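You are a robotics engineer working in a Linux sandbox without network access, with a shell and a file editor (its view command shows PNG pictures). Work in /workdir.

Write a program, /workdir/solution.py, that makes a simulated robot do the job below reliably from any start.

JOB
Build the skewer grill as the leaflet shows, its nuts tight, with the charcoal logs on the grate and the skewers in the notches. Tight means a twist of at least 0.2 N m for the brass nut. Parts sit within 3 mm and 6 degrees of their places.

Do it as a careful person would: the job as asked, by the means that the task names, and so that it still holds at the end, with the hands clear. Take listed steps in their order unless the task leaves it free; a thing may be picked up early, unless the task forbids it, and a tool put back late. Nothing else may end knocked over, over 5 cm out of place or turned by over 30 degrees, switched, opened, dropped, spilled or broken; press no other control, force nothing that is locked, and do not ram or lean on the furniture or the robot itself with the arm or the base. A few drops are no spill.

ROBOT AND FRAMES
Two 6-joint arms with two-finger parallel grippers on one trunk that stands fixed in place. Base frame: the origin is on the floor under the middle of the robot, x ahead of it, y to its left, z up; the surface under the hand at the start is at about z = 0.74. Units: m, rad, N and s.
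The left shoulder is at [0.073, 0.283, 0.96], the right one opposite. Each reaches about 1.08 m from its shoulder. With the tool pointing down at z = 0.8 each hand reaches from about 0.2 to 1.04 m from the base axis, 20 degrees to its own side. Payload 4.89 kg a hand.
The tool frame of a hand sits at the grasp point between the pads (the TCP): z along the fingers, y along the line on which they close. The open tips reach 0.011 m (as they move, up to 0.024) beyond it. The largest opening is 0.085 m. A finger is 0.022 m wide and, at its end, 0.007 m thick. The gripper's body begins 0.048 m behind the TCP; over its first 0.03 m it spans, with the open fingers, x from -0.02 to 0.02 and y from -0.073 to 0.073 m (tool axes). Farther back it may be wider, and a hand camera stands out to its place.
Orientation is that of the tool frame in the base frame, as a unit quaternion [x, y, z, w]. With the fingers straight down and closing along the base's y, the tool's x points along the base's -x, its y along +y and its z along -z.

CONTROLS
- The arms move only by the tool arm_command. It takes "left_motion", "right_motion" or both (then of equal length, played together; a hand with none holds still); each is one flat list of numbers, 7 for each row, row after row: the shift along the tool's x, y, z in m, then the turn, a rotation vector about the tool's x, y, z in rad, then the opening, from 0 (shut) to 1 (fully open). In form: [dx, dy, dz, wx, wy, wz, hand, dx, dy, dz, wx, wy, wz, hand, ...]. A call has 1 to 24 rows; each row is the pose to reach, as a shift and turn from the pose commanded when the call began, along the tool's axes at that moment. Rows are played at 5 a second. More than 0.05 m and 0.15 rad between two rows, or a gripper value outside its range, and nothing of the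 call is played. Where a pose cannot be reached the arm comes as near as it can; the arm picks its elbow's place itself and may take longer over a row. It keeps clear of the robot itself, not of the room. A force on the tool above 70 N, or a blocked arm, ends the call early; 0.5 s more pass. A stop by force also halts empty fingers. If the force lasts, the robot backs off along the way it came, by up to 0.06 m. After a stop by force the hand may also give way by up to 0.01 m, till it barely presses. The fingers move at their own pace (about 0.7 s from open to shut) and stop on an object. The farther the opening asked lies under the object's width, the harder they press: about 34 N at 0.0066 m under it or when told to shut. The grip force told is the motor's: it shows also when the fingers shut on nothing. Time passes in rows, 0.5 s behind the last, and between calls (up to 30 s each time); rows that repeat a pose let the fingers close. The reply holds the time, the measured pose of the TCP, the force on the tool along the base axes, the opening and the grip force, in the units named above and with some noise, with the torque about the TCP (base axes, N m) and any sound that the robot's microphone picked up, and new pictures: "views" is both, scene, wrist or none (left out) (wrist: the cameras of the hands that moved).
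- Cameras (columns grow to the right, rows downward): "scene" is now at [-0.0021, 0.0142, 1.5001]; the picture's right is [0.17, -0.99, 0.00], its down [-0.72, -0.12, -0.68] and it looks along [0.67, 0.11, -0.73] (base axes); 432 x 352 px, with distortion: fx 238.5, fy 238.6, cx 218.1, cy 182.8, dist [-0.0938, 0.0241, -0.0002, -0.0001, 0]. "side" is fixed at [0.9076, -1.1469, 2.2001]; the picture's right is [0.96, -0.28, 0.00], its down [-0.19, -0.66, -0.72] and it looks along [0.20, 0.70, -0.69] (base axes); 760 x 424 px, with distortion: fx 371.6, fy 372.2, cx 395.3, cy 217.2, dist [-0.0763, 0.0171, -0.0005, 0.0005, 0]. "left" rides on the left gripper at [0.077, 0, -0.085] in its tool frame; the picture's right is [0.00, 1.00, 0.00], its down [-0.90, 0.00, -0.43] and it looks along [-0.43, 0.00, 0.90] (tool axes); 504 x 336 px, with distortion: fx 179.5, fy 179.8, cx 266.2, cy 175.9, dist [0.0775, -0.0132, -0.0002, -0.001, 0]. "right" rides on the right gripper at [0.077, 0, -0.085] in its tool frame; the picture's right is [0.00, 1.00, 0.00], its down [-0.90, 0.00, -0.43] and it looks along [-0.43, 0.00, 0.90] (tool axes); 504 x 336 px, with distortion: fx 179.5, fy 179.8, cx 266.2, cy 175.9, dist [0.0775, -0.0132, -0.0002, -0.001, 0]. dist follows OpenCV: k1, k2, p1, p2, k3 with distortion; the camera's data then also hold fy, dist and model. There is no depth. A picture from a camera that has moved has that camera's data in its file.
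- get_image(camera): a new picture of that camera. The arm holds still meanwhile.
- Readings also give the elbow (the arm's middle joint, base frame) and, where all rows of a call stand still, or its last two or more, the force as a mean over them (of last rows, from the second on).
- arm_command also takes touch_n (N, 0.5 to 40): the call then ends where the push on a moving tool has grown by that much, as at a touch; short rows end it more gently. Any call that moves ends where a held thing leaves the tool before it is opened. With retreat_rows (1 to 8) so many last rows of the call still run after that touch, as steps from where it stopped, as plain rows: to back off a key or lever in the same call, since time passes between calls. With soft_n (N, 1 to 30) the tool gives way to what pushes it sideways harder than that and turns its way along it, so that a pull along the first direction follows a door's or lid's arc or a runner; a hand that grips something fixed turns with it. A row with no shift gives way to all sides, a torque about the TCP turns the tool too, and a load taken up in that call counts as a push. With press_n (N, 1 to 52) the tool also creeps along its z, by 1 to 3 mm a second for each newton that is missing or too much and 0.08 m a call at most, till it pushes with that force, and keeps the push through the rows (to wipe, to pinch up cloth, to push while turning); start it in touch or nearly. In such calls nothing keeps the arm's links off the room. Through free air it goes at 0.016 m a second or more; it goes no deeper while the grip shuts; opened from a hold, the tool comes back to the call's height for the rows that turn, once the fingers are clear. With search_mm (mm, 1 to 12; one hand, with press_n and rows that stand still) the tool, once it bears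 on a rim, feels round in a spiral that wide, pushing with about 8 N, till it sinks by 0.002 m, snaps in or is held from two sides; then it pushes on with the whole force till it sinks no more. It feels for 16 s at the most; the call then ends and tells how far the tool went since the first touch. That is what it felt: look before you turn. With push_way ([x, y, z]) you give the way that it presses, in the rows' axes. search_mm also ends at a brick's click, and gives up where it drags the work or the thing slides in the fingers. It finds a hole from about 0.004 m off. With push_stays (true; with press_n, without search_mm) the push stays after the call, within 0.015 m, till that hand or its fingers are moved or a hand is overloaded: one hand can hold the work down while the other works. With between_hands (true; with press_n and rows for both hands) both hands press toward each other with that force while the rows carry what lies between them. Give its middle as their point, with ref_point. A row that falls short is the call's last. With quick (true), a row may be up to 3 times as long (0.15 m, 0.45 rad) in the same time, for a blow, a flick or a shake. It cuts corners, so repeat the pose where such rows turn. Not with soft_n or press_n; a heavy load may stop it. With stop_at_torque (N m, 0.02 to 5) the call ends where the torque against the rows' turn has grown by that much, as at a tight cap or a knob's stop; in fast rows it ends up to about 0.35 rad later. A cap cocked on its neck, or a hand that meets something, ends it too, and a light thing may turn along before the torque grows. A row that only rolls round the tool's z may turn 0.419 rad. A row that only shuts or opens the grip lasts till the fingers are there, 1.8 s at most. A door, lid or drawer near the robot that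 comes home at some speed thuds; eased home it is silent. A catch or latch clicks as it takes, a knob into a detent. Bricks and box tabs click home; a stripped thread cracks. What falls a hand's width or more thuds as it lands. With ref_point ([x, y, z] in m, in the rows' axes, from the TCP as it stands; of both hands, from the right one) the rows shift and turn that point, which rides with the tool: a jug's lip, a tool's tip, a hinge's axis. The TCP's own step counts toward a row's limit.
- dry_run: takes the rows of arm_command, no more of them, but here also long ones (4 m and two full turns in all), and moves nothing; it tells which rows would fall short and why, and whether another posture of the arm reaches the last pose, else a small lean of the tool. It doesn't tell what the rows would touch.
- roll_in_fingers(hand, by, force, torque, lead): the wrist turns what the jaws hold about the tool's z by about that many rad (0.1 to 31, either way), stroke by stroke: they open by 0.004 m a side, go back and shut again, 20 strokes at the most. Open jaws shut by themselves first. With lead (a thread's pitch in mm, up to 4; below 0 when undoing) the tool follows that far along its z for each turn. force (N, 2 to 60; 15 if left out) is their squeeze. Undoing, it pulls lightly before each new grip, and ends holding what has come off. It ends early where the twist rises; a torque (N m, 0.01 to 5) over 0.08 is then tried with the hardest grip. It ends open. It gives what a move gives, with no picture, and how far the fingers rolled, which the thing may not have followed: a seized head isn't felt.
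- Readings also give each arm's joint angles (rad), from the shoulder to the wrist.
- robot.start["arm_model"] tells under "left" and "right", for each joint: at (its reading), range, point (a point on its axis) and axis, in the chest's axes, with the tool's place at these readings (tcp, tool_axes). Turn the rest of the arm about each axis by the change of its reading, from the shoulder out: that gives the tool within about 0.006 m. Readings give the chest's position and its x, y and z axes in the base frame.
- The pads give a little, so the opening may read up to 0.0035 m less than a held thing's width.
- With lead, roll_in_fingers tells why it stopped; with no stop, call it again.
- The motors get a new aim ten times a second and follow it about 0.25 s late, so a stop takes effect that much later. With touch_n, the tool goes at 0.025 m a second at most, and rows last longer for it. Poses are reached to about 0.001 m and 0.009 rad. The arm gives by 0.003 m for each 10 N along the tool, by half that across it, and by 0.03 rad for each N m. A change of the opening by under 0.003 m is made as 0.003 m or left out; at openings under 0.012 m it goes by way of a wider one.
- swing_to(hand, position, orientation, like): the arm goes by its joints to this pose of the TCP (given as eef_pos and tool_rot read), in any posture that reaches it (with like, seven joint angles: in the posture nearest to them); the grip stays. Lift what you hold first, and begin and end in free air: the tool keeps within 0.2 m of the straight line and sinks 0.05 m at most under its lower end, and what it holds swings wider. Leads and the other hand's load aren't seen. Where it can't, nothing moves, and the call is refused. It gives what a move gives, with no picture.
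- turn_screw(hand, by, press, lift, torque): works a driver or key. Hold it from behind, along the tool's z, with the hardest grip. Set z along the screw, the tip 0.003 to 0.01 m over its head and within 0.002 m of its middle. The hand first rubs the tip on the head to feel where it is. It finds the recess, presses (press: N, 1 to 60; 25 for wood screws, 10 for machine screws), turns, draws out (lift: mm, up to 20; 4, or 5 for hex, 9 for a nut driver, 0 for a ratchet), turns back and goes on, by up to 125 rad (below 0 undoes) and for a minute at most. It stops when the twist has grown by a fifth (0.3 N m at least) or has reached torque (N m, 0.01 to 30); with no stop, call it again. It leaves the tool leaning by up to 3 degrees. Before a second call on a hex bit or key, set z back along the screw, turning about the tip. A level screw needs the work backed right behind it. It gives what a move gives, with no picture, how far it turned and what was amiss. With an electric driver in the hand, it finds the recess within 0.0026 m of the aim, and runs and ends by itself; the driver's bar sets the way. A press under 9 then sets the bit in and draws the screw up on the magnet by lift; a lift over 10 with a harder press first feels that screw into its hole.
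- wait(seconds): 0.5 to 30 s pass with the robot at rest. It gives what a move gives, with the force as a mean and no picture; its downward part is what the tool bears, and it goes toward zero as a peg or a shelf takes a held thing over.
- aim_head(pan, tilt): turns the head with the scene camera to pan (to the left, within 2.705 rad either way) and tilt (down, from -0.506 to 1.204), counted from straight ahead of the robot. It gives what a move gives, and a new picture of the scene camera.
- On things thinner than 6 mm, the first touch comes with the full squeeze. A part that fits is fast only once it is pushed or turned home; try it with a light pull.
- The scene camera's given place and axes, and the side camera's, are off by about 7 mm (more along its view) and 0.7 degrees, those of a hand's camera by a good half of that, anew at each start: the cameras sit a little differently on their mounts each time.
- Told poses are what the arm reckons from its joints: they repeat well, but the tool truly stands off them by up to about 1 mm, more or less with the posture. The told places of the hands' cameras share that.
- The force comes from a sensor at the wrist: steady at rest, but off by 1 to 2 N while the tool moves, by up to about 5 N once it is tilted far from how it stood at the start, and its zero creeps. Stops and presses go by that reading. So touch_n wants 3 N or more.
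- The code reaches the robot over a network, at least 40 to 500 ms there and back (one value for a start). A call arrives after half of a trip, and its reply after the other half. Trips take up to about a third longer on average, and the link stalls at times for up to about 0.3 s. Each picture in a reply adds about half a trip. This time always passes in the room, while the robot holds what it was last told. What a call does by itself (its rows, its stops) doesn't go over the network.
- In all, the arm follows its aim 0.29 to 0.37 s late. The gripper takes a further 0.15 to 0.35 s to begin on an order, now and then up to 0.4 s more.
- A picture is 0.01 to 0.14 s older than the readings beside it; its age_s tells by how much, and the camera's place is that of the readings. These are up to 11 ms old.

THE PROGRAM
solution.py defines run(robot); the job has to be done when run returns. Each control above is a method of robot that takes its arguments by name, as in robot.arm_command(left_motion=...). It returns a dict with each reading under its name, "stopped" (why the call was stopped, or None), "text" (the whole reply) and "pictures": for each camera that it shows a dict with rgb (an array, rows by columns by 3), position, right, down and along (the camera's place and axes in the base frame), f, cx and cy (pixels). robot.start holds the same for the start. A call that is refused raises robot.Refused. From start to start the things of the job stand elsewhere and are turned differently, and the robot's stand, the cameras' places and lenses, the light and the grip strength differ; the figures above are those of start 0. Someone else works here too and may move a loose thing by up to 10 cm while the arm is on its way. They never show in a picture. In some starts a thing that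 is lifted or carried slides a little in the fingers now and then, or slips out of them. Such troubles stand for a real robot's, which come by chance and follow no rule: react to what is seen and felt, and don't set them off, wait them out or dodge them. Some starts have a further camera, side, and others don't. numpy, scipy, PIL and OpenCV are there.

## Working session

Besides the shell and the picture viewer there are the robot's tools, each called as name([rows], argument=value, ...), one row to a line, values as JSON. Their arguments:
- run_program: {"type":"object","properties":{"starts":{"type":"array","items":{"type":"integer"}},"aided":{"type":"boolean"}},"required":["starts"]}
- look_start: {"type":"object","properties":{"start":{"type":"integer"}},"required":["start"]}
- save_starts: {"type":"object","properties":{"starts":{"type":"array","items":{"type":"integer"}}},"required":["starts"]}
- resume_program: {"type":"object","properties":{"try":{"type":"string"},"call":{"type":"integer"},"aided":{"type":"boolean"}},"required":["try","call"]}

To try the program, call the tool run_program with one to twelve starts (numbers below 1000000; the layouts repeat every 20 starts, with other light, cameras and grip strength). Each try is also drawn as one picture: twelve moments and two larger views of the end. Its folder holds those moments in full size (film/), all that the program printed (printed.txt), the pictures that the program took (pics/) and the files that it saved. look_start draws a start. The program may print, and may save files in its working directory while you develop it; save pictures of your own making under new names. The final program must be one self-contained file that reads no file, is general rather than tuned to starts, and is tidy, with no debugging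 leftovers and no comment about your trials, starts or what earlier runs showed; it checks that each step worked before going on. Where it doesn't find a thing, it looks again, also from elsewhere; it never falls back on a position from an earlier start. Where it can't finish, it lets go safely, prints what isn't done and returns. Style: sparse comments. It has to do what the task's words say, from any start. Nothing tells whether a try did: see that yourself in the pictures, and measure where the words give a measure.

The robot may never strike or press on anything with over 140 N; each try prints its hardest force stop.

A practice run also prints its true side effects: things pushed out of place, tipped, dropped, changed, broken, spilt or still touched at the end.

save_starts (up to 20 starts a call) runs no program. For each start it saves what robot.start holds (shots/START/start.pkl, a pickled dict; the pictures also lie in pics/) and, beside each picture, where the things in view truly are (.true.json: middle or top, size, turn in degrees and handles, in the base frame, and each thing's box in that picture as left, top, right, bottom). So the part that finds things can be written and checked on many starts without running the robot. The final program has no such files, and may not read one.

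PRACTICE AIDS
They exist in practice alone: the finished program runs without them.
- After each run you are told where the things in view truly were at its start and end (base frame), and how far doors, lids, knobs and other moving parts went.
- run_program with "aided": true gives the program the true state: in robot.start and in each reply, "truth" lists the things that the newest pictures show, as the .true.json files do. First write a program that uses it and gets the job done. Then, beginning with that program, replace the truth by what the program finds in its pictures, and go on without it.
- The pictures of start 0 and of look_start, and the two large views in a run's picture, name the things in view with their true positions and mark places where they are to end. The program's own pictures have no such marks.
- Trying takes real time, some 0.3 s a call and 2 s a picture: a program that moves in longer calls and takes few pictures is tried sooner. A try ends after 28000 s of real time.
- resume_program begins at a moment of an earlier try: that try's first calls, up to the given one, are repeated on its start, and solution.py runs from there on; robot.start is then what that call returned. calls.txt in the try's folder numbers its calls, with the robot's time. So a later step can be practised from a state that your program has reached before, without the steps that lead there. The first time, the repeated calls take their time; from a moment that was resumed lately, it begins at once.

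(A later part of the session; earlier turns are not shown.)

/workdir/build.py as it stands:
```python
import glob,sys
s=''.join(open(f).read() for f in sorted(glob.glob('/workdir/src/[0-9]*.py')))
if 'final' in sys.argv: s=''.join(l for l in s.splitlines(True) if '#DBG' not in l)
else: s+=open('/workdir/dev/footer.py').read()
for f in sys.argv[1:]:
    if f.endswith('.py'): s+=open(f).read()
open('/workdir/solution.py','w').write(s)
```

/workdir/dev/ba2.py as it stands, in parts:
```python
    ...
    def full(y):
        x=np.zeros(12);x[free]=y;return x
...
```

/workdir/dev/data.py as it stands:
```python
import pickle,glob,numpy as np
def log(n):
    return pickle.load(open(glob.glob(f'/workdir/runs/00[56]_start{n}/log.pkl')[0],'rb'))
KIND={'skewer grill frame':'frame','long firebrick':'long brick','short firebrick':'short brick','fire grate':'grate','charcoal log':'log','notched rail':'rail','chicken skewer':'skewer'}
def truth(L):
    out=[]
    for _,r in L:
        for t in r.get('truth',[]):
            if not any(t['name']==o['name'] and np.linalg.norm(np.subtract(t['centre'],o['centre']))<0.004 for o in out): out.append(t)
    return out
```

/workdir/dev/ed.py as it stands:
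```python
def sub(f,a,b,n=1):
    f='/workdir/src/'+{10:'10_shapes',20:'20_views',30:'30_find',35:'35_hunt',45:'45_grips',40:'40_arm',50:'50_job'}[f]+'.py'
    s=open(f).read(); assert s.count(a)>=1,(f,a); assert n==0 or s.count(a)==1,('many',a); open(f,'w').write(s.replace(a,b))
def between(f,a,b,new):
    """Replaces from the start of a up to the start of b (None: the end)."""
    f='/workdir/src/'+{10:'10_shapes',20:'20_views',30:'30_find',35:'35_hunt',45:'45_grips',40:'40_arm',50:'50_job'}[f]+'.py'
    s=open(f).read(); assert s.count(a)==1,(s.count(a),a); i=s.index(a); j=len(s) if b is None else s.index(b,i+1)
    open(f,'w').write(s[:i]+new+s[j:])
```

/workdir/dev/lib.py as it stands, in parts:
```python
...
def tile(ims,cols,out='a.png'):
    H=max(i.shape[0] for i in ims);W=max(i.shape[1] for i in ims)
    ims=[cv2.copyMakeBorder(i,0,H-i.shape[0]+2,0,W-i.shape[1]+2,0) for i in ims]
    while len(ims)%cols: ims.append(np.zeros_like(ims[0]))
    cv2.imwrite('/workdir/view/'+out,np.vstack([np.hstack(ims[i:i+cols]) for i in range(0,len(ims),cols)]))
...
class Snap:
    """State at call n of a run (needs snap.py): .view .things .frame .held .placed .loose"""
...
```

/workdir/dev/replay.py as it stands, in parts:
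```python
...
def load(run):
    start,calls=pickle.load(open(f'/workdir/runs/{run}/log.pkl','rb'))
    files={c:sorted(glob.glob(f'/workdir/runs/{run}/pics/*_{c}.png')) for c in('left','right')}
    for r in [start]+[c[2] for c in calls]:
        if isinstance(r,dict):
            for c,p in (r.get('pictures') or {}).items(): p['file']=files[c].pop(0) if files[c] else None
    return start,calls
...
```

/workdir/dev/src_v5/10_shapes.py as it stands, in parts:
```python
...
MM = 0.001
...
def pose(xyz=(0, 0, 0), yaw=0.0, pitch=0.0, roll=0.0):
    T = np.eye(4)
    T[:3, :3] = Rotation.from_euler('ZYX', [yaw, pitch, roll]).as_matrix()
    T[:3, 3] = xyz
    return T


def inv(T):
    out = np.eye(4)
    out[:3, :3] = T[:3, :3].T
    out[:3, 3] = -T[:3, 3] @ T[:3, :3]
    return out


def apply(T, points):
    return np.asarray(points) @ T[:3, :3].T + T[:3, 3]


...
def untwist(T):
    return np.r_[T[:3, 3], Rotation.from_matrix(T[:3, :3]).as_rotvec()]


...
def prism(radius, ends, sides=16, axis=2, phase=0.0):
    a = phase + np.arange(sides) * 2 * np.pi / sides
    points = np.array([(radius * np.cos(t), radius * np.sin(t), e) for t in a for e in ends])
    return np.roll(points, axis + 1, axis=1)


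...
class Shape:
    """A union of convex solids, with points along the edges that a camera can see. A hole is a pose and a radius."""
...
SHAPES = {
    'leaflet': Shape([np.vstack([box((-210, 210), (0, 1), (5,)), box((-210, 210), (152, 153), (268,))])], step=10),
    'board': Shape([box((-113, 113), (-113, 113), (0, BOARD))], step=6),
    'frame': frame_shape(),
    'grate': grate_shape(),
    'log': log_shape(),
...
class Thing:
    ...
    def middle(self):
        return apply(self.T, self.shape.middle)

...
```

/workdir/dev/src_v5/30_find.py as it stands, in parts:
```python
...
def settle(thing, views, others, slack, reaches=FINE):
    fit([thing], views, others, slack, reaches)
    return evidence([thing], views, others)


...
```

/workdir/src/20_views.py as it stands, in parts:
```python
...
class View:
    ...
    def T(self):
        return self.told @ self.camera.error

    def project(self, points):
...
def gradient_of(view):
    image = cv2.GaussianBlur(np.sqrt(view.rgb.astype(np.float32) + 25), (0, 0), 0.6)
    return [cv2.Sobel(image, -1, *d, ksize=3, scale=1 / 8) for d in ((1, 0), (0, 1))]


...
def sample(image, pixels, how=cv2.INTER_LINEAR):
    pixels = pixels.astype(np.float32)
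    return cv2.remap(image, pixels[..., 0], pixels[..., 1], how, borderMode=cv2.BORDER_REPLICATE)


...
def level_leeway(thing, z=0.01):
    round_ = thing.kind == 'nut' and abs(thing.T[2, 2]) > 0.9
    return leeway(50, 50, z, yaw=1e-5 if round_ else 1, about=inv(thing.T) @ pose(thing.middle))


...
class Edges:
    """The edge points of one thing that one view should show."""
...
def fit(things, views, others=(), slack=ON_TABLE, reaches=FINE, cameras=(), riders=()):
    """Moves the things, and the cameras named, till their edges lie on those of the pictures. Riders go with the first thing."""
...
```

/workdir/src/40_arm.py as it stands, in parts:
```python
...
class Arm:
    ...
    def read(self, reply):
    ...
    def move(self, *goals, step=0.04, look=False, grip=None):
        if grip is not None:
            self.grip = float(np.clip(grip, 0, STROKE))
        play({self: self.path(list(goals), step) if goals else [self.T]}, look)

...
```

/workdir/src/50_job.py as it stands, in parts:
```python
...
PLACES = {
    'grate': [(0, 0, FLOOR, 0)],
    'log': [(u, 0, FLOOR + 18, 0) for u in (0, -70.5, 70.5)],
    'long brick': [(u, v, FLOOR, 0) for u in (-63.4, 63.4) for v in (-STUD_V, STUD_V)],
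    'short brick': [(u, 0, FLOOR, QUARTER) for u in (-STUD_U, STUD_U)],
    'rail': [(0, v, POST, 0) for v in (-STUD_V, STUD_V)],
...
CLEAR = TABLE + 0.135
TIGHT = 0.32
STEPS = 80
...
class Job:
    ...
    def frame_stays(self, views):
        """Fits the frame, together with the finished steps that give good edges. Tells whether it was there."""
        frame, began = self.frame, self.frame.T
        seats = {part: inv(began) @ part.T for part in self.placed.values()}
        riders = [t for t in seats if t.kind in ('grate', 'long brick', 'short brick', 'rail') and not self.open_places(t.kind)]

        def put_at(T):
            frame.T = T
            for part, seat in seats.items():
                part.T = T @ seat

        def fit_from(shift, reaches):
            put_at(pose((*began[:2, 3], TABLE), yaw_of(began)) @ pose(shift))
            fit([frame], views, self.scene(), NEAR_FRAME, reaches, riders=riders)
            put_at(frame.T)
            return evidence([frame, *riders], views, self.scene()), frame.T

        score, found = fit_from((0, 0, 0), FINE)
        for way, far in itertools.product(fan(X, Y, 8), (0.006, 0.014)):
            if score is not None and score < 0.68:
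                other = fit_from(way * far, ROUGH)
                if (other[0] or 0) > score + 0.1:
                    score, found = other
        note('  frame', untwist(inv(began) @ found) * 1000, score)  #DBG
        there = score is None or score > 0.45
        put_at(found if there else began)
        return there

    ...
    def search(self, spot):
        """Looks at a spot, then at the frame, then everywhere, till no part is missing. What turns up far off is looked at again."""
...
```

View /workdir/view/a.png

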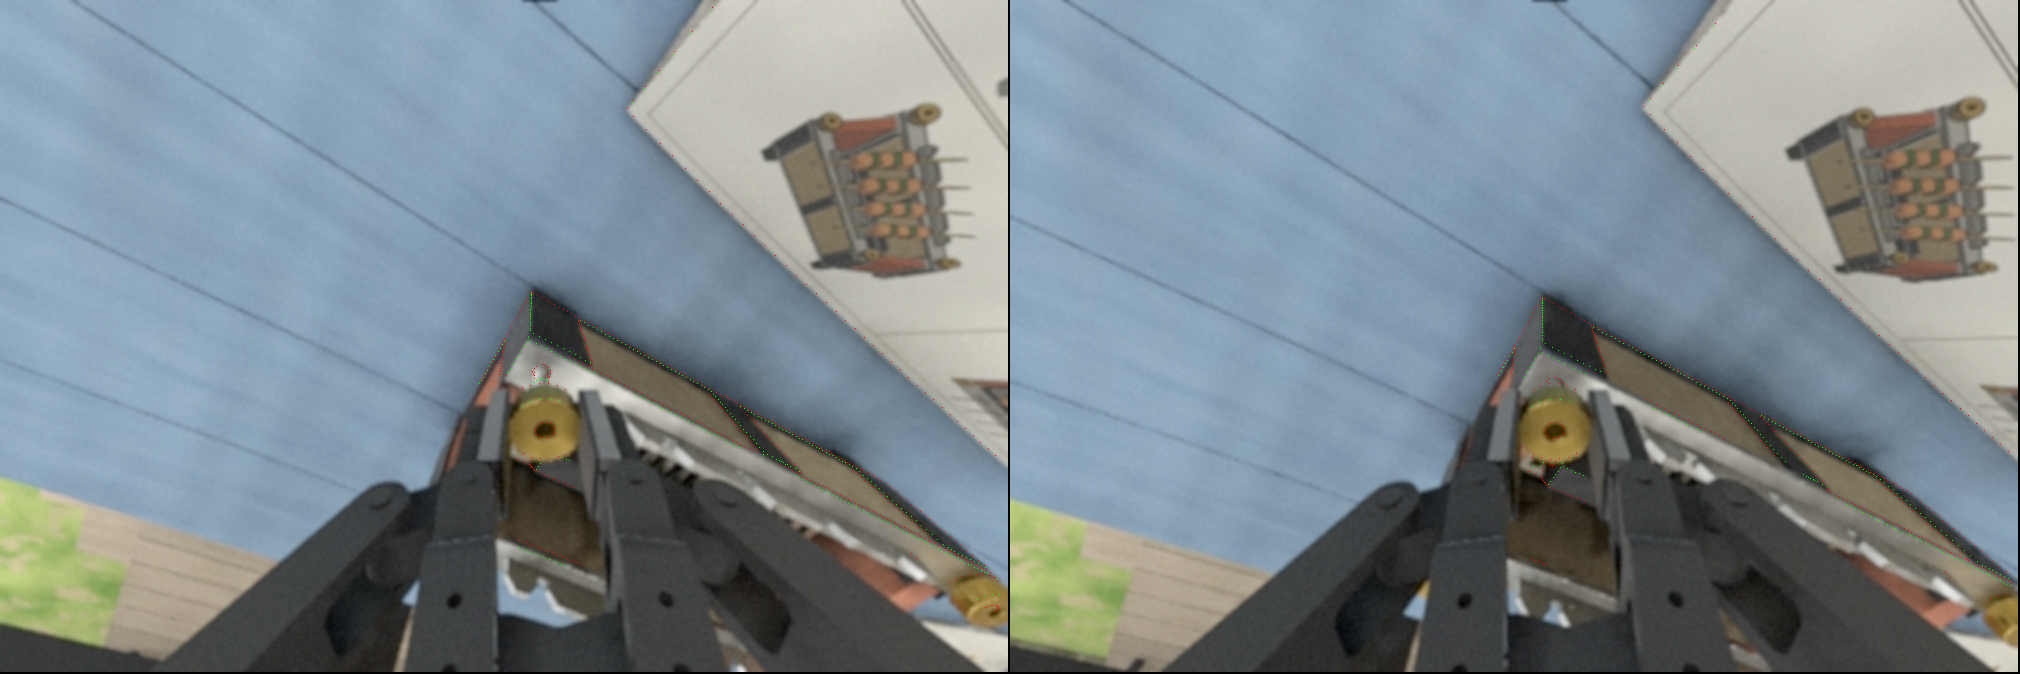

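```bash
cd /workdir/dev && python3 - <<'E'
from ed import *
sub(50,"there = score is None or score > 0.45","there = score is None or score > 0.4")
sub(50,"TIGHT = 0.32","TIGHT = 0.26")
E
cat > exp_twist.py <<'E'

_screw = Job.screw
def _screw2(self, arm):
    _screw(self, arm)
    if sum(k == 'nut' for k, _ in self.placed) % 2: return
    wide = arm.opening
    arm.move(grip=0); arm.grip = 0
    out = []
    T0 = arm.T; r = self.robot.wait(seconds=1); base = r[arm.side + '_ft_torque'][2]
    for k in range(14):
        r = self.robot.arm_command(**{arm.side + '_motion': [0, 0, 0, 0, 0, 0.012, 0] * 4}); arm.read(r)
        out.append('%.0f:%.2f' % (untwist(inv(T0) @ arm.T)[5] * 1000, r[arm.side + '_ft_torque'][2] - base))
        if abs(r[arm.side + '_ft_torque'][2] - base) > 0.4: break
    print('twist', r[arm.side + '_grip_force'], ' '.join(out))
    arm.move(grip=wide)
Job.screw = _screw2
E
cd .. && python3 dev/mkresume.py 011_start11 221 dev/exp_twist.py
```

```text
(no output)
```

resume_program(try="011_start11", call=221)

```text
start 11: the program ran to its end; ended at 1796 s after 178 calls; force stops 0; side effects: none; picture: runs/021_start11/film.png
truly, at the start (base frame, m): skewer grill frame middle [0.729, -0.007, 0.793], turned -95.0 degrees; long firebrick middle [0.544, 0.232, 0.77], turned -96.0 degrees; long firebrick middle [0.513, 0.377, 0.77], turned 102.0 degrees; long firebrick middle [0.646, 0.178, 0.77], turned 7.0 degrees; long firebrick middle [0.756, 0.247, 0.77], turned -33.0 degrees; short firebrick middle [1.007, 0.274, 0.77], turned 166.0 degrees; short firebrick middle [0.581, 0.418, 0.77], turned -120.0 degrees; fire grate middle [0.787, -0.214, 0.749], turned -2.0 degrees; charcoal log middle [0.685, 0.366, 0.754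], turned 126.0 degrees; charcoal log middle [0.863, 0.289, 0.754], turned -31.0 degrees; charcoal log middle [0.82, 0.388, 0.754], turned -50.0 degrees; notched rail middle [0.547, -0.035, 0.751], turned -89.0 degrees; notched rail middle [0.609, -0.011, 0.751], turned -90.0 degrees; chicken skewer middle [0.753, -0.332, 0.759], turned -86.0 degrees; chicken skewer middle [0.757, -0.383, 0.759], turned -84.0 degrees; chicken skewer middle [0.761, -0.434, 0.759], turned -87.0 degrees
truly, at the end (base frame, m): skewer grill frame middle [0.729, -0.007, 0.793], turned -95.0 degrees; long firebrick middle [0.782, -0.076, 0.799], turned -95.0 degrees; long firebrick middle [0.791, 0.051, 0.799], turned 85.0 degrees; long firebrick middle [0.677, 0.061, 0.799], turned 85.0 degrees; long firebrick middle [0.665, -0.066, 0.799], turned -95.0 degrees; short firebrick middle [0.717, -0.142, 0.799], turned 176.0 degrees; short firebrick middle [0.741, 0.127, 0.799], turned 175.0 degrees; fire grate middle [0.729, -0.007, 0.778], turned 85.0 degrees; charcoal log middle [0.722, -0.078, 0.801], turned 83.0 degrees; charcoal log middle [0.729, -0.007, 0.801], turned -79.0 degrees; charcoal log middle [0.735, 0.063, 0.801], turned -93.0 degrees; notched rail middle [0.671, -0.003, 0.84], turned -95.0 degrees; notched rail middle [0.787, -0.012, 0.84], turned -95.0 degrees; chicken skewer middle [0.726, -0.03, 0.842], turned -95.0 degrees; chicken skewer middle [0.721, -0.076, 0.842], turned -95.0 degrees; chicken skewer middle [0.733, 0.061, 0.842], turned -95.0 degrees
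twist 21.5 6:0.13 21:0.07 34:0.12 40:0.13 54:0.08 68:0.11 82:0.11 88:0.14 101:0.11 115:0.11 130:0.12 135:0.15 150:0.12 165:0.10
twist 21.7 3:0.11 19:0.11 27:0.06 43:0.07 53:0.08 68:0.06 76:0.09 91:0.09 97:0.07 114:0.02 125:0.05 141:0.04 148:0.02 165:0.01
The grill is built.
```

```bash
cd /workdir && grep -v "hunt\|stays\|confirmed\| part \| frame " runs/021_start11/notes.txt | cut -c1-150 | head -120
```

```text
0 choose nut [615.6 259.6] (135.2, 58.0) 0.0485 left lean 0 gcost 0 open 55 roll 0
5   shut 24.3 [0.6 -0.3 0.6] [0.7 -0.3 -0.3 6.2 1.1 -4.8]
5   gripped [0.2 0.1 0.0 -0.0 -0.0 0.0]
6   held [0.0 -0.0 0.0 -0.0 -0.0 0.0] 1 F [0.0 -0.1 -0.9] open 24.3
7   held [0.0 0.0 -0.0 0.0 -0.0 0.0] 1 F [-0.5 -0.7 0.5] open 24.3
8   held [0.0 0.0 -0.0 0.0 0.0 0.0] 1 F [-0.4 0.2 -0.2] open 24.3
9   off [0.2 -0.0 15.1 -5.4 3.5 -0.0] (0, 0, 0)
10   in row 4 (left hand): TOUCH [0.1 -0.3 7.0 -4.0 5.0 0.0] [-0.8 0.3 -1.1]
11   screw None 18 870 [-0.4 0.4 0.3] 37.8
12   screw None 33.7 868 [-0.4 0.1 0.0] 37.8
13   screw the twist at the wrist rose to the torque asked for 42 867 [-0.5 -0.3 0.5] 36.8
32 choose nut [631.1 -208.9] (135.2, -58.0) 0.233 left lean 0 gcost 0 open 55 roll 0
37   shut 24 [-0.1 0.5 0.6] [0.7 -0.3 -0.5 5.6 0.8 0.3]
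37   gripped [0.1 0.1 0.0 -0.0 0.0 -0.0]
38   held [-0.0 0.0 0.0 -0.0 0.0 -0.0] 1 F [-0.1 -0.9 -0.5] open 24
39   held [0.0 -0.0 -0.0 0.0 -0.0 0.0] 1 F [-0.5 0.6 -0.2] open 24
40   held [0.0 -0.1 -0.0 0.0 -0.0 0.0] 0.964 F [-0.4 0.1 0.4] open 24
44   off [0.1 -0.7 15.6 2.3 3.6 -0.0] (0, 0, 0)
45   in row 5 (left hand): TOUCH [-1.1 -0.1 6.0 2.3 3.6 -0.0] [-0.2 -0.1 0.6]
46   screw None 18 867 [-0.7 -0.3 0.0] 37.8
47   screw None 33.7 866 [-0.1 -1.0 0.3] 37.8
48   screw None 41.8 865 [0.0 -0.9 -0.7] 37.8
49   screw the twist at the wrist rose to the torque asked for 44.4 865 [-0.4 -0.9 -0.1] 36.8
51 choose nut [598.4 -267.5] (-135.2, 58.0) 0.332 right lean 0 gcost 0 open 55 roll 0
57   shut 24.3 [-0.8 -0.8 0.8] [0.5 -1.3 0.3 1.8 4.1 -5.8]
57   gripped [0.0 0.1 0.0 -0.0 -0.0 0.0]
58   held [0.0 0.0 -0.0 0.0 -0.0 0.0] 1 F [-0.8 -0.6 -0.3] open 24.3
59   held [0.0 -0.0 0.0 -0.0 -0.0 0.0] 0.929 F [-1.1 -0.9 0.4] open 24.3
60   held [0.0 -0.0 0.0 -0.0 -0.0 0.0] 1 F [-0.8 -0.6 0.2] open 24.3
64   off [0.9 -0.3 14.3 0.4 -7.2 0.0] (0, 0, 0)
65   in row 5 (right hand): TOUCH [0.4 -0.3 6.2 -1.8 1.5 0.0] [-1.0 0.3 0.5]
66   screw None 18.5 864 [-1.1 -1.0 0.3] 37.8
67   screw None 34.2 861 [-1.3 -1.0 0.6] 37.1
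68   screw the twist at the wrist rose to the torque asked for 41.9 859 [-0.8 -0.9 0.6] 36.8
87 shift nut [894.8 13.5 747.1] up [-0.0 -0.0 100.0] to [570.0 -10.0 740.0] [0.0 0.0 100.0] 1.27 0.111 right w 25 55 tool [15.8 13.5 -97.8]
93   shut 24 [-1.4 -1.3 0.9] [-0.0 -0.7 -0.1 -1.0 -0.2 6.6]
93   gripped [0.4 -0.0 0.0 0.0 -0.0 0.6]
94   held [0.0 0.0 0.0 0.0 -0.0 -0.0] 0.811 F [-1.5 -1.5 -0.4] open 24
97   laid [-0.3 0.6 -0.1 3.9 -1.6 4.1]
102 choose nut [569.3 -9.7] (-135.2, -58.0) 0.0399 right lean 0 gcost 0 open 55 roll 0
107   shut 24.3 [-1.2 -1.0 0.9] [-0.0 0.2 0.3 4.2 -7.1 -0.2]
107   gripped [-0.0 -0.3 0.0 -0.0 0.0 -0.0]
108   held [0.0 -0.0 -0.0 0.0 -0.0 0.0] 1 F [-0.9 -0.9 0.3] open 24.3
109   held [0.0 0.0 -0.0 0.0 -0.0 0.0] 1 F [-1.7 -1.5 0.3] open 24.3
110   held [0.0 0.0 -0.0 0.0 -0.0 0.0] 1 F [-0.8 -1.2 0.8] open 24.3
111   off [0.1 -0.0 15.1 -0.1 -1.0 0.0] (0, 0, 0)
112   in row 5 (right hand): TOUCH [-0.0 -0.4 6.7 -0.1 -1.0 0.0] [-0.8 -1.8 1.2]
113   screw None 18.7 865 [-1.0 -0.8 0.9] 37.8
114   screw None 34.4 863 [-0.9 -1.1 0.3] 37.8
115   screw the twist at the wrist rose to the torque asked for 41.4 862 [-1.5 -1.2 0.5] 36.8
120   sits log (0, 0) [-0.1 -0.1 0.0 -0.0 0.0 10.3] 0.893
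120   sits log (70.5, 0) [0.7 -0.1 0.0 0.0 -0.1 4.0] 0.89
120   sits log (-70.5, 0) [-0.5 0.5 0.0 0.0 0.1 1.8] 0.9
120 choose skewer [757.2 -383.6] (-69, 0) 1.17 right lean 0 gcost 0 open 42 roll 0
125   shut 22.1 [-1.3 -1.0 1.0] [-0.6 0.0 -0.2 -1.8 -4.1 -4.1]
125   gripped [-0.2 0.1 -0.0 0.0 0.0 -0.9]
126   held [0.0 0.0 0.0 0.0 0.0 -0.3] 0.815 F [-1.3 -1.3 -0.9] open 22.1
127   held [-0.0 0.1 -0.0 0.0 0.0 -0.0] 0.826 F [-1.3 -0.8 -0.1] open 22.1
128   held [-0.0 0.0 -0.0 0.0 -0.0 0.1] 0.835 F [-1.4 -1.2 0.3] open 22.1
132   off [0.0 -0.3 12.5 -0.0 1.9 2.8] (0, 0, 0)
133   in None [-0.7 0.2 0.6 0.0 -1.6 2.8] [-1.2 -1.0 -0.4]
135 choose skewer [753.9 -332.4] (-23, 0) 0.604 right lean 0 gcost 0 open 52 roll 0
140   shut 22.1 [-2.0 -1.0 3.1] [-0.2 -0.2 -0.1 -3.8 -6.1 5.6]
140   gripped [-0.2 0.1 -0.0 0.0 0.0 1.3]
141   held [0.0 -0.0 -0.0 -0.0 0.0 0.1] 0.822 F [-1.1 -1.0 -0.4] open 22.1
142   held [-0.0 0.1 -0.0 0.0 0.0 -0.1] 0.815 F [-1.1 -1.3 0.3] open 22.1
143   held [-0.0 0.0 -0.0 0.0 0.0 0.2] 0.833 F [-1.1 -1.3 0.5] open 22.1
144   off [-0.2 0.2 13.8 -0.0 0.2 -1.3] (0, 0, 0)
145   in None [-0.1 -0.0 0.3 0.0 -1.6 0.7] [-1.3 -1.2 1.0]
147 choose skewer [765.1 -485.0] (23, 0) 1.21 right lean 0 gcost 0 open 42 roll 0
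152   shut 22.1 [-1.5 -1.0 1.0] [-0.1 -0.1 0.1 3.9 2.1 0.2]
152   gripped [0.2 0.1 0.0 0.0 0.0 -2.6]
153   held [0.0 0.0 -0.0 0.0 0.0 0.1] 0.811 F [-1.3 -0.4 -0.8] open 22.1
154   held [-0.0 0.1 -0.0 0.0 0.0 -0.0] 0.841 F [-1.4 -1.2 -0.1] open 22.1
155   held [-0.0 0.1 -0.0 0.0 0.0 0.7] 0.85 F [-1.1 -0.7 -0.2] open 22.1
159   off [0.1 0.7 12.6 -0.0 -0.0 -5.4] (0, 0, 0)
160   in None [-0.2 -0.4 0.0 -0.0 -0.0 4.6] [-1.7 -0.9 0.2]
162 choose skewer [761.5 -434.8] (69, 0) 0.74 right lean 0 gcost 0 open 52 roll 0
167   shut 22.1 [-1.3 -0.9 0.8] [0.4 -0.2 -0.1 1.9 6.0 -5.1]
167   gripped [0.3 0.0 -0.0 0.0 0.0 -3.5]
168   held [0.0 0.0 -0.0 0.0 0.0 -0.1] 0.845 F [-1.6 -1.1 -0.6] open 22.1
169   held [-0.0 0.1 -0.0 0.0 0.0 -0.1] 0.825 F [-2.0 -1.5 0.2] open 22.1
170   held [-0.0 0.1 -0.0 0.0 0.0 0.7] 0.808 F [-1.0 -1.3 0.0] open 22.1
171   off [0.1 -0.2 12.2 -0.0 0.0 1.9] (0, 0, 0)
172   in None [-0.6 -0.0 0.2 -0.0 -0.1 -2.1] [-1.5 -2.0 0.3]
177   sits skewer (-69, 0) [-1.9 -0.6 0.2 0.0 -0.2 -3.0] 0.896
177   sits skewer (-23, 0) [-1.6 -0.0 0.2 0.0 -0.1 -1.3] 0.875
177   sits skewer (23, 0) [-1.9 -1.1 0.2 -0.0 -0.4 9.4] 0.907
177   sits skewer (69, 0) [-1.9 -0.4 0.1 -0.0 0.3 -2.8] 0.852
```

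```bash
cd /workdir/dev && export OMP_NUM_THREADS=1 OPENBLAS_NUM_THREADS=1 && grep "^1[2-7][0-9]   part" ../runs/021_start11/notes.txt; ls ../runs/021_start11/pics | head -5; ls ../runs/021_start11/pics | wc -l; python3 - <<'E'
import pickle
st,calls=pickle.load(open('/workdir/runs/021_start11/log.pkl','rb'))
print(list((st.get('pictures') or {}).keys()), sum(len(c[2].get('pictures') or {}) for c in calls))
E
```

```text
121   part [1.2 0.6 -0.0 -0.0 0.0 -6.4] 0.882
122   part [0.9 -0.2 0.0 -0.0 0.0 2.1] 0.879
124   part [-0.1 -0.3 0.0 0.0 0.0 0.7] 0.788
136   part [1.2 -0.4 0.0 0.0 0.0 -1.3] 0.878
137   part [0.5 0.7 0.0 -0.0 0.0 -3.8] 0.873
139   part [-0.3 -0.2 0.0 -0.0 0.0 -0.2] 0.805
148   part [0.8 -0.5 -0.0 0.0 0.0 -2.9] 0.862
149   part [0.4 0.3 -0.0 -0.0 0.0 3.5] 0.885
151   part [-0.3 0.2 0.0 -0.0 0.0 0.4] 0.814
163   part [0.7 0.5 -0.0 0.0 0.0 -6.8] 0.825
164   part [0.1 -0.2 0.0 -0.0 0.0 -3.1] 0.841
166   part [-0.3 0.4 -0.0 0.0 0.0 0.4] 0.793
260_left.json
260_left.png
261_left.json
261_left.png
263_left.json
142
['left'] 70
```

```bash
cd /workdir/dev && export OMP_NUM_THREADS=1 OPENBLAS_NUM_THREADS=1 && python3 - <<'E'
from lib import *
run='021_start11'
def strip(v,t,z=11,k=8,half=16):
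    a,b=np.meshgrid(np.arange(-110,110,1/k),np.arange(-half,half,1/k))
    pts=apply(t.T,np.stack([a,b,np.full(a.shape,z)],-1)*MM); px=v.project(pts)
    im=sample(v.rgb,px,cv2.INTER_CUBIC)[:,:,::-1].copy()
    e=Edges(t,v,gradient_of(v),[t]); eye=apply(inv(t.T),v.T[:3,3])
    for p in e.points:
        s=(z*MM-eye[2])/(p[2]-eye[2]); q=(eye+(p-eye)*s)/MM
        cv2.circle(im,(int((q[0]+110)*k),int((q[1]+half)*k)),1,(0,0,255),-1)
    return im,eye/MM
ims=[]
for n,when in ((136,'after'),(137,'after'),(139,'after'),(141,'after'),(174,'after'),(175,'after'),(176,'after')):
    s=Snap(run,n,when); v=s.view
    if v is None: continue
    if n<140: t=min([t for t in s.loose if t.kind=='skewer'],key=lambda t:np.linalg.norm(t.middle[:2]-(0.7539,-0.3324)))
    elif n<150: t=s.held
    else: t=Snap(run,177,'after').placed['skewer',PLACES['skewer'][1]]
    im,eye=strip(v,t); cv2.putText(im,'%d eye %s'%(n,eye.round()),(5,20),0,0.7,(0,255,255),2); ims.append(im)
tile(ims,1)
E
```

```text
(no output)
```

View /workdir/view/a.png

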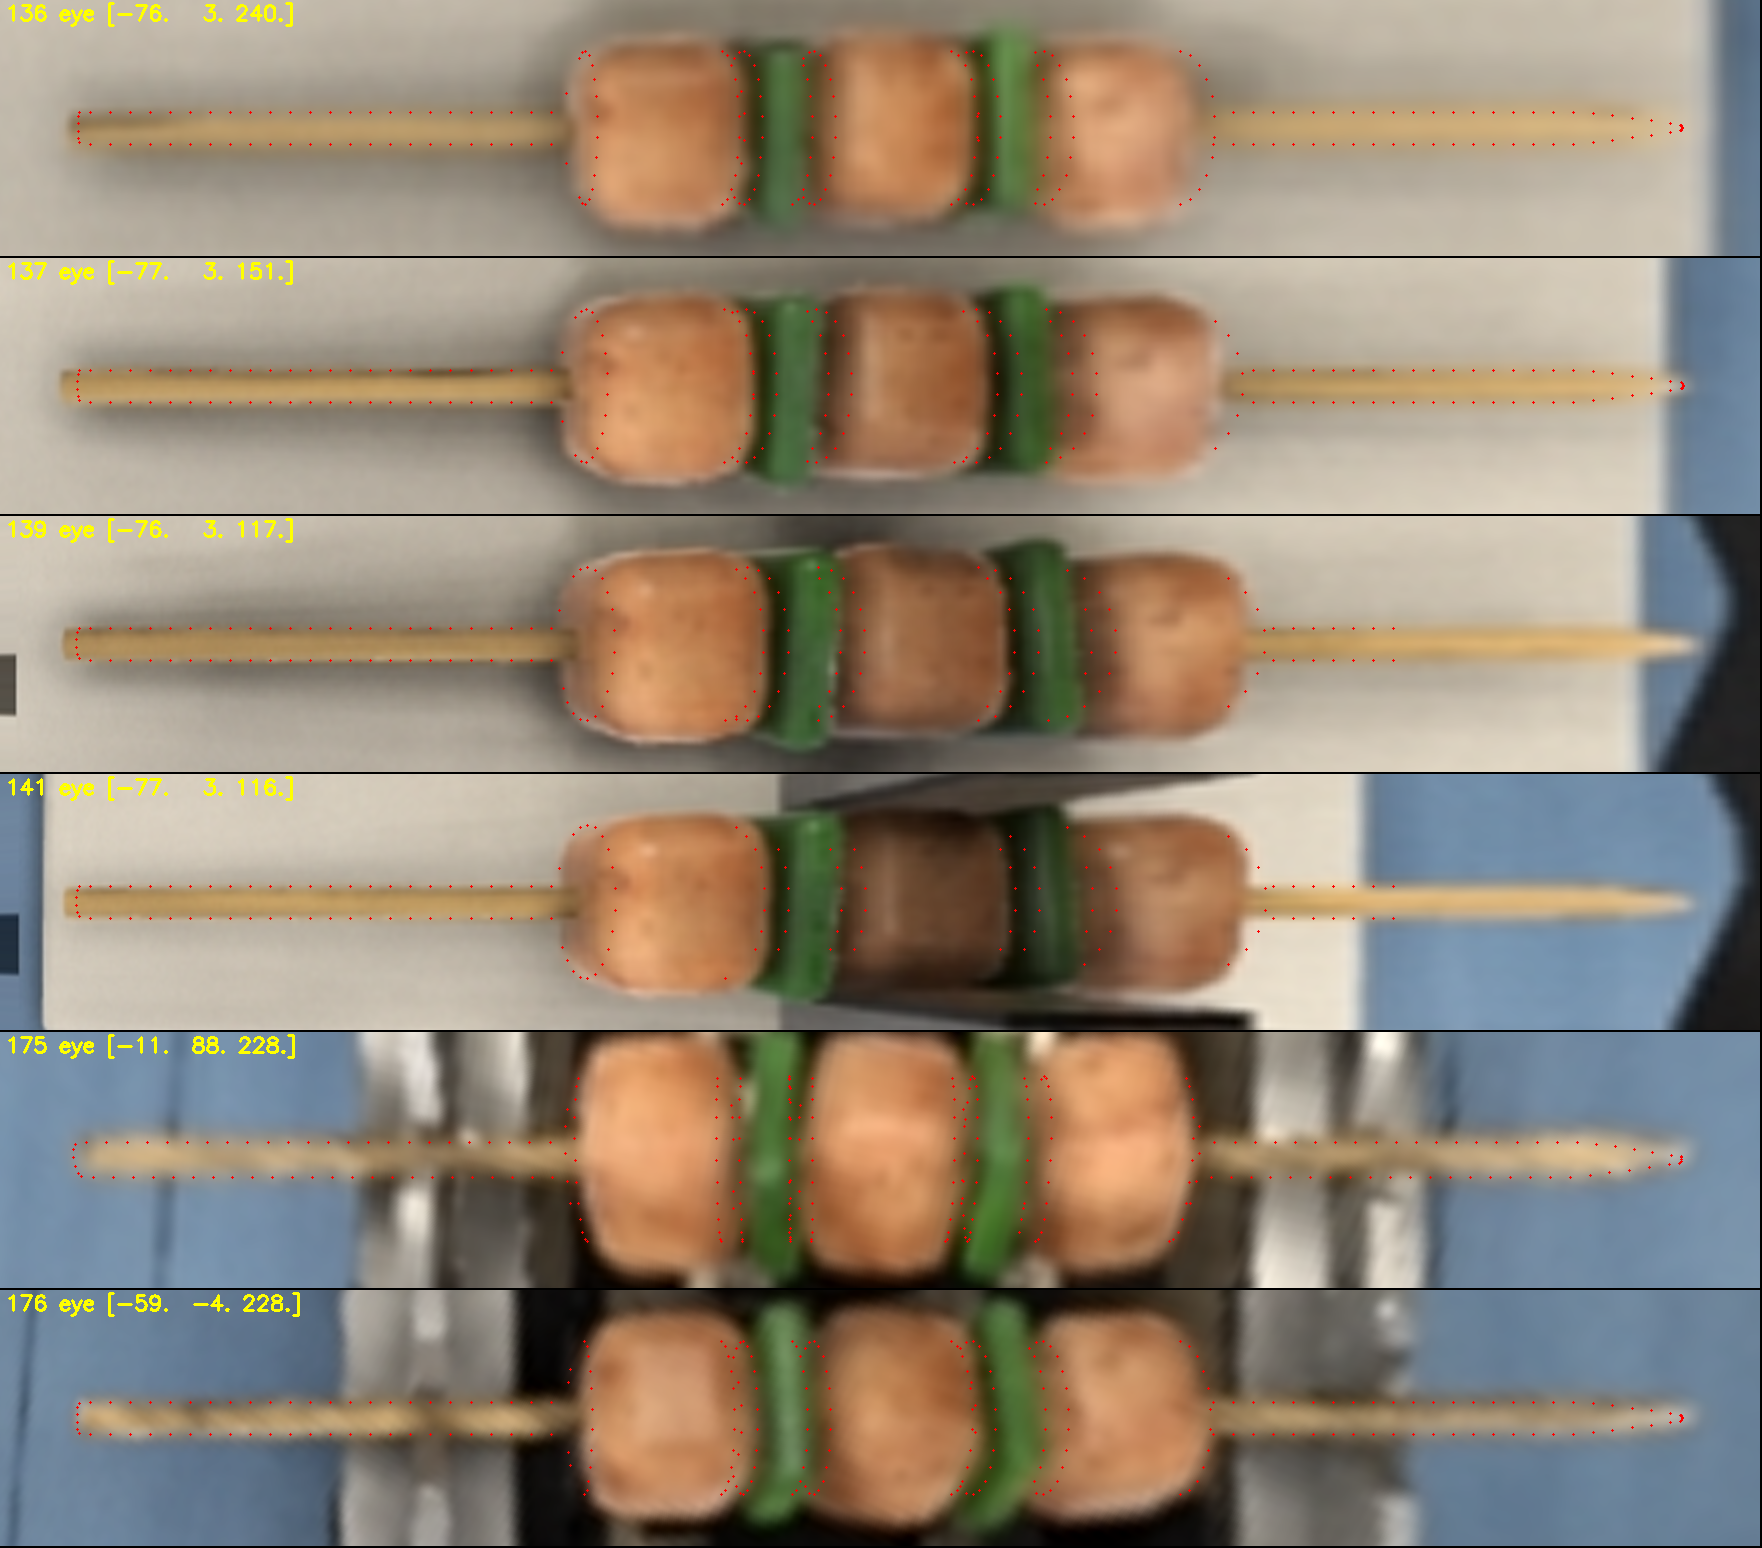

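```bash
cd /workdir/dev && export OMP_NUM_THREADS=1 OPENBLAS_NUM_THREADS=1 && cat > y2.py <<'E'
from lib import *
import re
def ends(v,t):
    along,aside=np.meshgrid(np.arange(72,108.1,0.5),np.arange(-6,6.1,0.5)); out=[]
    for end in(-1,1):
        pts=apply(t.T,np.stack([end*along,aside,np.full(along.shape,11)],-1)*MM); px=v.project(pts)
        if (px<3).any() or (px>v.size-4).any(): out.append(np.nan); continue
        r,_,b=sample(v.rgb,px).astype(float).transpose(2,0,1); w=(r-b); w=(w-w[[0,1,-2,-1]].mean(0)).sum(0)
        shaft=w[:20].mean(); out.append(end*(82+w[20:].sum()/shaft*0.5-0.25))
    return out
for run in sys.argv[1:]:
    L=open(f'/workdir/runs/{run}/notes.txt').read().split('\n'); res={}
    for l in L:
        w=l.split()
        if len(w)>2 and w[1] in('choose','shift'): kind=w[2]; xy=np.array(re.search(r'\[(.*?)\]',l)[1].split(),float)[:2]/1000; k=0
        if len(w)>2 and w[1]=='part':
            k+=1; s=Snap(run,int(w[0]),'after')
            c=[t for t in s.loose if t.kind==kind]
            if not c or not s.view: continue
            t=min(c,key=lambda t:np.linalg.norm(t.middle[:2]-xy))
            if np.linalg.norm(t.middle[:2]-xy)>0.02: continue
            if kind=='skewer': e=ends(s.view,t); eye=apply(inv(t.T),s.view.T[:3,3])/MM
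            T=t.T; fit([t],[s.view],s.things,level_leeway(t,5)); d=untwist(inv(T)@t.T)*1000
            res.setdefault(kind,[]).append(d[2])
            if kind=='skewer' and k>1: print('   ',w[0],'eye',eye.round(),'ends %.1f %.1f'%tuple(e),'free',d[:3])
    print(run,{k:round(float(np.median(v)),1) for k,v in res.items()})
E
python3 y2.py 021_start11 018_start103 018_start104 018_start109
```

```text
    122 eye [-77.   3. 150.] ends -99.4 100.4 free [-1.34  0.04  3.38]
    124 eye [-76.   4. 117.] ends nan 103.1 free [-0.25  0.01  0.39]
    137 eye [-77.   3. 151.] ends -102.5 98.7 free [-1.44 -0.01  3.67]
    139 eye [-76.   3. 117.] ends nan 103.3 free [-1.11  0.05  2.28]
    149 eye [-77.   3. 150.] ends -100.2 98.3 free [-1.06  0.11  3.42]
    151 eye [-76.   4. 117.] ends nan 103.3 free [-1.11  0.07  2.23]
    164 eye [-76.   4. 151.] ends -99.3 99.3 free [-0.85  0.04  1.49]
    166 eye [-76.   3. 117.] ends -100.7 103.0 free [-1.12  0.04  1.26]
021_start11 {'nut': 1.1, 'skewer': 2.3}
    303 eye [  2.   3. 151.] ends nan 95.2 free [ 0.53 -0.22  5.95]
    305 eye [  4.   2. 120.] ends nan 93.8 free [-0.23  0.18  0.12]
    315 eye [  4.   2. 152.] ends nan 96.3 free [-0.74  0.04 -2.45]
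    317 eye [  3.   3. 120.] ends nan 95.8 free [ 0.03 -0.01 -1.09]
    330 eye [  3.   3. 152.] ends nan 94.6 free [-0.43  0.09 -0.64]
    332 eye [  3.   3. 120.] ends nan 95.6 free [-0.4   0.2  -2.63]
    345 eye [-160.    3.  152.] ends -107.9 82.7 free [-0.17  0.05  0.27]
    347 eye [-156.    4.  119.] ends -109.1 nan free [-1.26  0.    2.29]
018_start103 {'grate': 0.4, 'log': 1.1, 'rail': -0.8, 'nut': 1.0, 'skewer': 0.2}
    287 eye [  0.  -6. 150.] ends nan 96.3 free [0.01 0.01 0.17]
    289 eye [ -1.  -5. 118.] ends nan 94.3 free [ 0.11 -0.67  1.4 ]
    302 eye [  1.  -6. 150.] ends nan 97.9 free [-0.38  0.23 -1.61]
    304 eye [  0.  -5. 119.] ends nan 93.8 free [ 0.13 -0.22  0.68]
    317 eye [  1.  -6. 150.] ends nan 98.3 free [-0.24 -0.06 -2.1 ]
    319 eye [  1.  -6. 119.] ends nan 98.5 free [ 0.04  0.24 -1.42]
    330 eye [  0.  -5. 150.] ends nan 94.9 free [-0.56  0.38 -2.64]
    332 eye [  0.  -5. 118.] ends nan 97.2 free [-0.04  0.23 -0.93]
018_start104 {'grate': 0.9, 'log': -0.2, 'rail': 1.3, 'nut': 0.5, 'skewer': -0.7}
    341 eye [-159.    4.  152.] ends -101.7 82.0 free [-3.01 -0.02  2.98]
    343 eye [-159.    6.  120.] ends -110.5 nan free [ 0.74 -0.16 -1.51]
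    353 eye [-159.    4.  153.] ends -101.8 82.4 free [-3.25  0.06  3.66]
    355 eye [-157.    4.  120.] ends -110.2 nan free [-0.95  0.07  1.77]
    365 eye [-161.    3.  153.] ends -105.4 82.5 free [-0.6   0.03  0.79]
    367 eye [-157.    4.  121.] ends -107.0 nan free [-1.02  0.01  1.73]
    380 eye [-158.    4.  153.] ends -101.3 81.7 free [-2.56 -0.14  2.61]
    382 eye [-157.    4.  120.] ends -116.0 nan free [-1.26  0.07  2.33]
018_start109 {'grate': 0.2, 'log': 0.2, 'rail': 0.3, 'nut': 0.6, 'skewer': 1.7}
```

```bash
cd /workdir/dev && export OMP_NUM_THREADS=1 OPENBLAS_NUM_THREADS=1 && cat > y3.py <<'E'
from lib import *
import re
def cases(run):
    out=[]
    for l in open(f'/workdir/runs/{run}/notes.txt').read().split('\n'):
        w=l.split()
        if len(w)>2 and w[1] in('choose','shift'): kind=w[2]; xy=np.array(re.search(r'\[(.*?)\]',l)[1].split(),float)[:2]/1000; k=0
        if len(w)>2 and w[1]=='part' and kind=='skewer':
            k+=1; s=Snap(run,int(w[0]),'after'); c=[t for t in s.loose if t.kind==kind]
            if not c or not s.view: continue
            t=min(c,key=lambda t:np.linalg.norm(t.middle[:2]-xy))
            if np.linalg.norm(t.middle[:2]-xy)<0.02 and k<=3 and t.bottom<0.76:
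                out.append([k,s,t,t.T.copy()])
                if k==3:
                    for o in out[-3:]: o[3]=t.T.copy()
    return out
def variant(meat_rings,pep_rings,useful,pitch=28.5):
    def turned(*rings): return np.vstack([prism(radius, ends, 12, 0) for radius, ends in rings]) + (0, 0, 11)
    meat=[turned(*[(r,(u-h,u+h)) for r,h in meat_rings]) for u in(-pitch,0,pitch)]
    pep=[turned(*[(r,(u-h,u+h)) for r,h in pep_rings]) for u in(-pitch/2,pitch/2)]
    return Shape([turned((2,(-100,88)),(0.4,(100,)))]+meat+pep,useful=useful)
top=lambda p,t:(abs(p[:,0])>40)|(abs(t[:,0])<0.1)
V={'old':SHAPES['skewer'],
 'sq':variant([(7.5,10.2),(11,8.5)],[(11,3)],top),
 'sq2':variant([(8,10.5),(11,9)],[(11,3.3)],top),
 'sq3':variant([(8.5,10.5),(11,8.5)],[(11,3)],top,28),
 'big':variant([(7.5,10.2),(11,8.5),(12,5)],[(11.5,3),(12.5,1.5)],lambda p,t:(abs(p[:,0])>40)|(abs(t[:,0])<0.1)&(np.hypot(p[:,1],p[:,2]-11)<11.7)),
 }
if __name__=='__main__':
  C={r:cases(r) for r in sys.argv[1:]}
  for name,shape in V.items():
    line=name
    for run,cs in C.items():
        R={}
        for k,s,t,T in cs:
            for q in s.things:
                if q.kind=='skewer': q.shape=shape
            t.T=T; sc=settle(t,[s.view],s.things,level_leeway(t)); dx=untwist(inv(T)@t.T)[0]*1000
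            fit([t],[s.view],s.things,level_leeway(t,5)); d=untwist(inv(T)@t.T)*1000
            R.setdefault(k,[]).append((dx,d[2],sc))
        line+='\n   '+run+'  '+'  '.join('dx %.1f+-%.1f dz %.1f e %.2f |'%(np.mean(r,0)[0],np.std(r,0)[0],*np.mean(r,0)[1:]) for r in R.values())
    print(line)
E
python3 y3.py 021_start11 018_start109 018_start104
```

```text
old
   021_start11  dx -0.2+-0.4 dz 0.7 e 0.86 |  dx 0.3+-0.1 dz 3.0 e 0.87 |  dx -0.0+-0.0 dz 1.5 e 0.79 |
   018_start109  dx -0.1+-1.0 dz 1.1 e 0.88 |  dx 1.0+-0.7 dz 2.5 e 0.88 |  dx -0.0+-0.0 dz 1.5 e 0.94 |
   018_start104  dx 0.4+-0.3 dz 0.3 e 0.86 |  dx -0.1+-0.2 dz -1.6 e 0.81 |  dx 0.0+-0.0 dz -0.1 e 0.77 |
sq
   021_start11  dx -0.6+-0.4 dz -0.8 e 0.83 |  dx 0.2+-0.3 dz 2.1 e 0.84 |  dx 0.7+-0.2 dz 1.0 e 0.80 |
   018_start109  dx -0.9+-0.9 dz 1.4 e 0.85 |  dx 0.4+-1.2 dz 1.9 e 0.80 |  dx 0.0+-0.1 dz 2.7 e 0.85 |
   018_start104  dx 0.6+-0.3 dz -0.4 e 0.84 |  dx 0.4+-0.2 dz -1.9 e 0.74 |  dx 0.2+-0.6 dz 1.8 e 0.76 |
sq2
   021_start11  dx -1.3+-0.4 dz 0.3 e 0.83 |  dx -0.6+-0.4 dz 1.3 e 0.82 |  dx -0.1+-0.3 dz 1.5 e 0.72 |
   018_start109  dx -1.4+-0.6 dz 1.2 e 0.82 |  dx 0.0+-1.2 dz 1.9 e 0.79 |  dx -0.1+-0.2 dz 1.0 e 0.83 |
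   018_start104  dx 0.7+-0.3 dz -1.7 e 0.86 |  dx 0.8+-0.2 dz -0.0 e 0.77 |  dx 0.7+-0.2 dz 2.0 e 0.73 |
sq3
   021_start11  dx -1.4+-0.3 dz -0.2 e 0.79 |  dx -1.2+-0.4 dz 0.9 e 0.86 |  dx -0.9+-0.2 dz 0.9 e 0.75 |
   018_start109  dx -1.2+-0.6 dz 1.2 e 0.83 |  dx 0.5+-1.3 dz 2.2 e 0.81 |  dx 0.1+-0.1 dz 3.2 e 0.88 |
   018_start104  dx 0.5+-0.2 dz -1.1 e 0.83 |  dx 0.2+-0.3 dz -2.2 e 0.78 |  dx -0.0+-0.4 dz -2.0 e 0.74 |
big
   021_start11  dx -0.6+-0.4 dz -1.2 e 0.82 |  dx 0.2+-0.3 dz 1.1 e 0.87 |  dx 0.8+-0.1 dz 0.0 e 0.84 |
   018_start109  dx -0.5+-1.0 dz 1.0 e 0.87 |  dx 0.1+-1.1 dz 1.3 e 0.86 |  dx 0.0+-0.1 dz 1.6 e 0.88 |
   018_start104  dx 0.6+-0.3 dz -0.7 e 0.84 |  dx 0.6+-0.3 dz -1.8 e 0.72 |  dx 0.2+-0.6 dz 1.6 e 0.75 |
```

```bash
cd /workdir/dev && export OMP_NUM_THREADS=1 OPENBLAS_NUM_THREADS=1 && cat > y4.py <<'E'
from y3 import *
import y3
stick=variant([(6.5,10),(9.8,8.5),(11,5)],[(9.8,3),(11,1.5)],lambda p,t:abs(p[:,0])>40)
for run in sys.argv[1:]:
    print(run); row=''
    for k,s,t,T in cases(run):
        out=[]
        for x0 in(0,-0.0015,0.0015):
            t.shape=stick; t.T=T@pose((x0,0,0)); sc=settle(t,[s.view],s.things,level_leeway(t)); out.append(untwist(inv(T)@t.T)[0]*1000)
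        row+='eye %4.0f %3.0f: '%tuple(apply(inv(T),s.view.T[:3,3])[::2]*1000)+' '.join('%4.1f'%o for o in out)+' | '
        if k==3: print('  ',row); row=''
E
python3 y4.py 021_start11 018_start109 018_start104 018_start103 018_start110 018_start100 018_start106
```

```text
021_start11
   eye  -80 240: -1.9 -1.9  3.4 | eye  -77 150: -1.8 -1.8 -0.0 | eye  -76 117: -1.9 -1.9  1.4 | 
   eye  -76 240: -1.5 -1.5 -1.5 | eye  -77 151: -1.8 -1.8 -1.8 | eye  -76 117: -1.7 -1.7 -0.2 | 
   eye  -77 242: -1.5 -1.5  3.6 | eye  -77 150: -1.3 -1.3 -1.3 | eye  -76 117: -1.7 -1.7 -0.6 | 
   eye  -78 242: -0.9 -0.9 -0.9 | eye  -76 151: -0.8 -0.8 -0.8 | eye  -76 117: -1.4 -1.4 -1.4 | 
018_start109
   eye -159 242: -2.2 -2.2 -2.2 | eye -160 152: -2.0 -2.0 -2.0 | eye -159 120:  0.1 -1.0  0.0 | 
   eye -159 242: -1.5 -1.5 -1.5 | eye -157 153: -0.5 -0.4 -0.5 | eye -157 120: -0.1 -0.1 -0.1 | 
   eye -158 243: -1.5 -1.5 -1.5 | eye -159 153: -1.0 -1.0  1.0 | eye -157 121: -0.2 -0.2 -0.2 | 
   eye -158 243: -0.7 -0.7 -0.7 | eye -157 153: -0.2 -0.2 -0.2 | eye -157 120: -0.0 -0.0 -0.0 | 
018_start104
   eye   -1 240: -0.2 -0.2 -0.2 | eye   -0 150:  0.8  0.8  0.8 | eye   -1 118:  3.2  0.8  3.2 | 
   eye   -2 239: -0.6 -0.6 -0.6 | eye    1 150:  0.5  0.5  0.5 | eye    0 119:  1.0  1.0  1.0 | 
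   eye    1 240:  0.2  0.2  0.2 | eye    1 150:  1.4  1.4  1.4 | eye    1 119:  4.1  1.5  4.1 | 
   eye    1 241:  0.5  0.5  0.5 | eye    1 150:  1.0  1.0  1.0 | eye    0 118:  1.0  1.0  3.7 | 
018_start103
   eye    3 241:  0.3  0.3  0.2 | eye    3 151: -0.5 -0.5  5.5 | eye    4 120:  0.0  0.0  3.3 | 
   eye    4 241:  0.2  0.2  0.2 | eye    4 152: -1.2 -1.2 -1.2 | eye    3 120:  1.2  1.2  1.2 | 
   eye    3 240: -0.9 -0.9  8.6 | eye    3 152: -0.5 -0.5 -0.5 | eye    3 120:  0.4  0.4  3.4 | 
   eye -159 241:  0.0  0.0  0.0 | eye -159 152: -0.9 -0.9  1.5 | eye -156 119: -0.1 -0.1 -0.1 | 
018_start110
   eye    9 228:  0.6  0.6  0.6 | eye    8 138:  1.9  1.9  1.9 | eye    9 107:  1.8  1.8  1.8 | 
   eye   10 229:  0.5  0.5  0.5 | eye    9 138:  1.5  1.5  1.5 | eye    7 106:  3.5  1.6  3.5 | 
   eye -154 228: -2.9 -2.9 -2.9 | eye -153 138: -1.2 -1.3 -1.3 | eye -150 106: -0.5 -0.5 -0.5 | 
   eye -157 228: -3.3 -3.3 -3.3 | eye -154 138: -3.5 -3.5 -0.6 | eye -153 107:  0.1 -3.4  0.1 | 
018_start100
   eye -159 238: -3.5 -3.5 -3.5 | eye -161 148: -3.3 -1.4 -1.4 | eye -159 116:  2.0 -2.8  4.2 | 
   eye -160 238: -2.1 -2.1 -2.1 | eye -159 148: -1.4 -1.4 -1.4 | eye -157 116: -1.5 -1.5 -1.5 | 
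   eye -160 238: -3.6 -3.6 -3.6 | eye -162 147: -2.8 -2.8 -2.8 | eye -158 116: -2.5 -2.5 -2.5 | 
   eye -157 240: -1.5 -1.5 -1.5 | eye -157 147: -0.4 -0.4 -0.4 | eye -156 116: -0.1 -0.1 -0.1 | 
018_start106
   eye -164 236: -3.6 -3.6 -3.6 | eye -162 143: -3.8 -3.8 -3.8 | eye -160 112: -3.1 -3.1 -3.1 | 
   eye -165 234: -3.4 -3.4 -3.4 | eye -162 145: -4.2 -4.2 -1.9 | eye -162 112: -1.8 -1.8  4.0 | 
   eye -162 231: -4.4 -4.4 -4.4 | eye -161 143:  1.5 -3.7  1.5 | eye -159 110: -3.2 -3.2 -3.2 | 
   eye -162 232: -3.8 -3.8 -3.8 | eye -161 141: -3.6 -3.6 -3.6 | eye -159 111:  1.8 -3.2  3.2 | 
```

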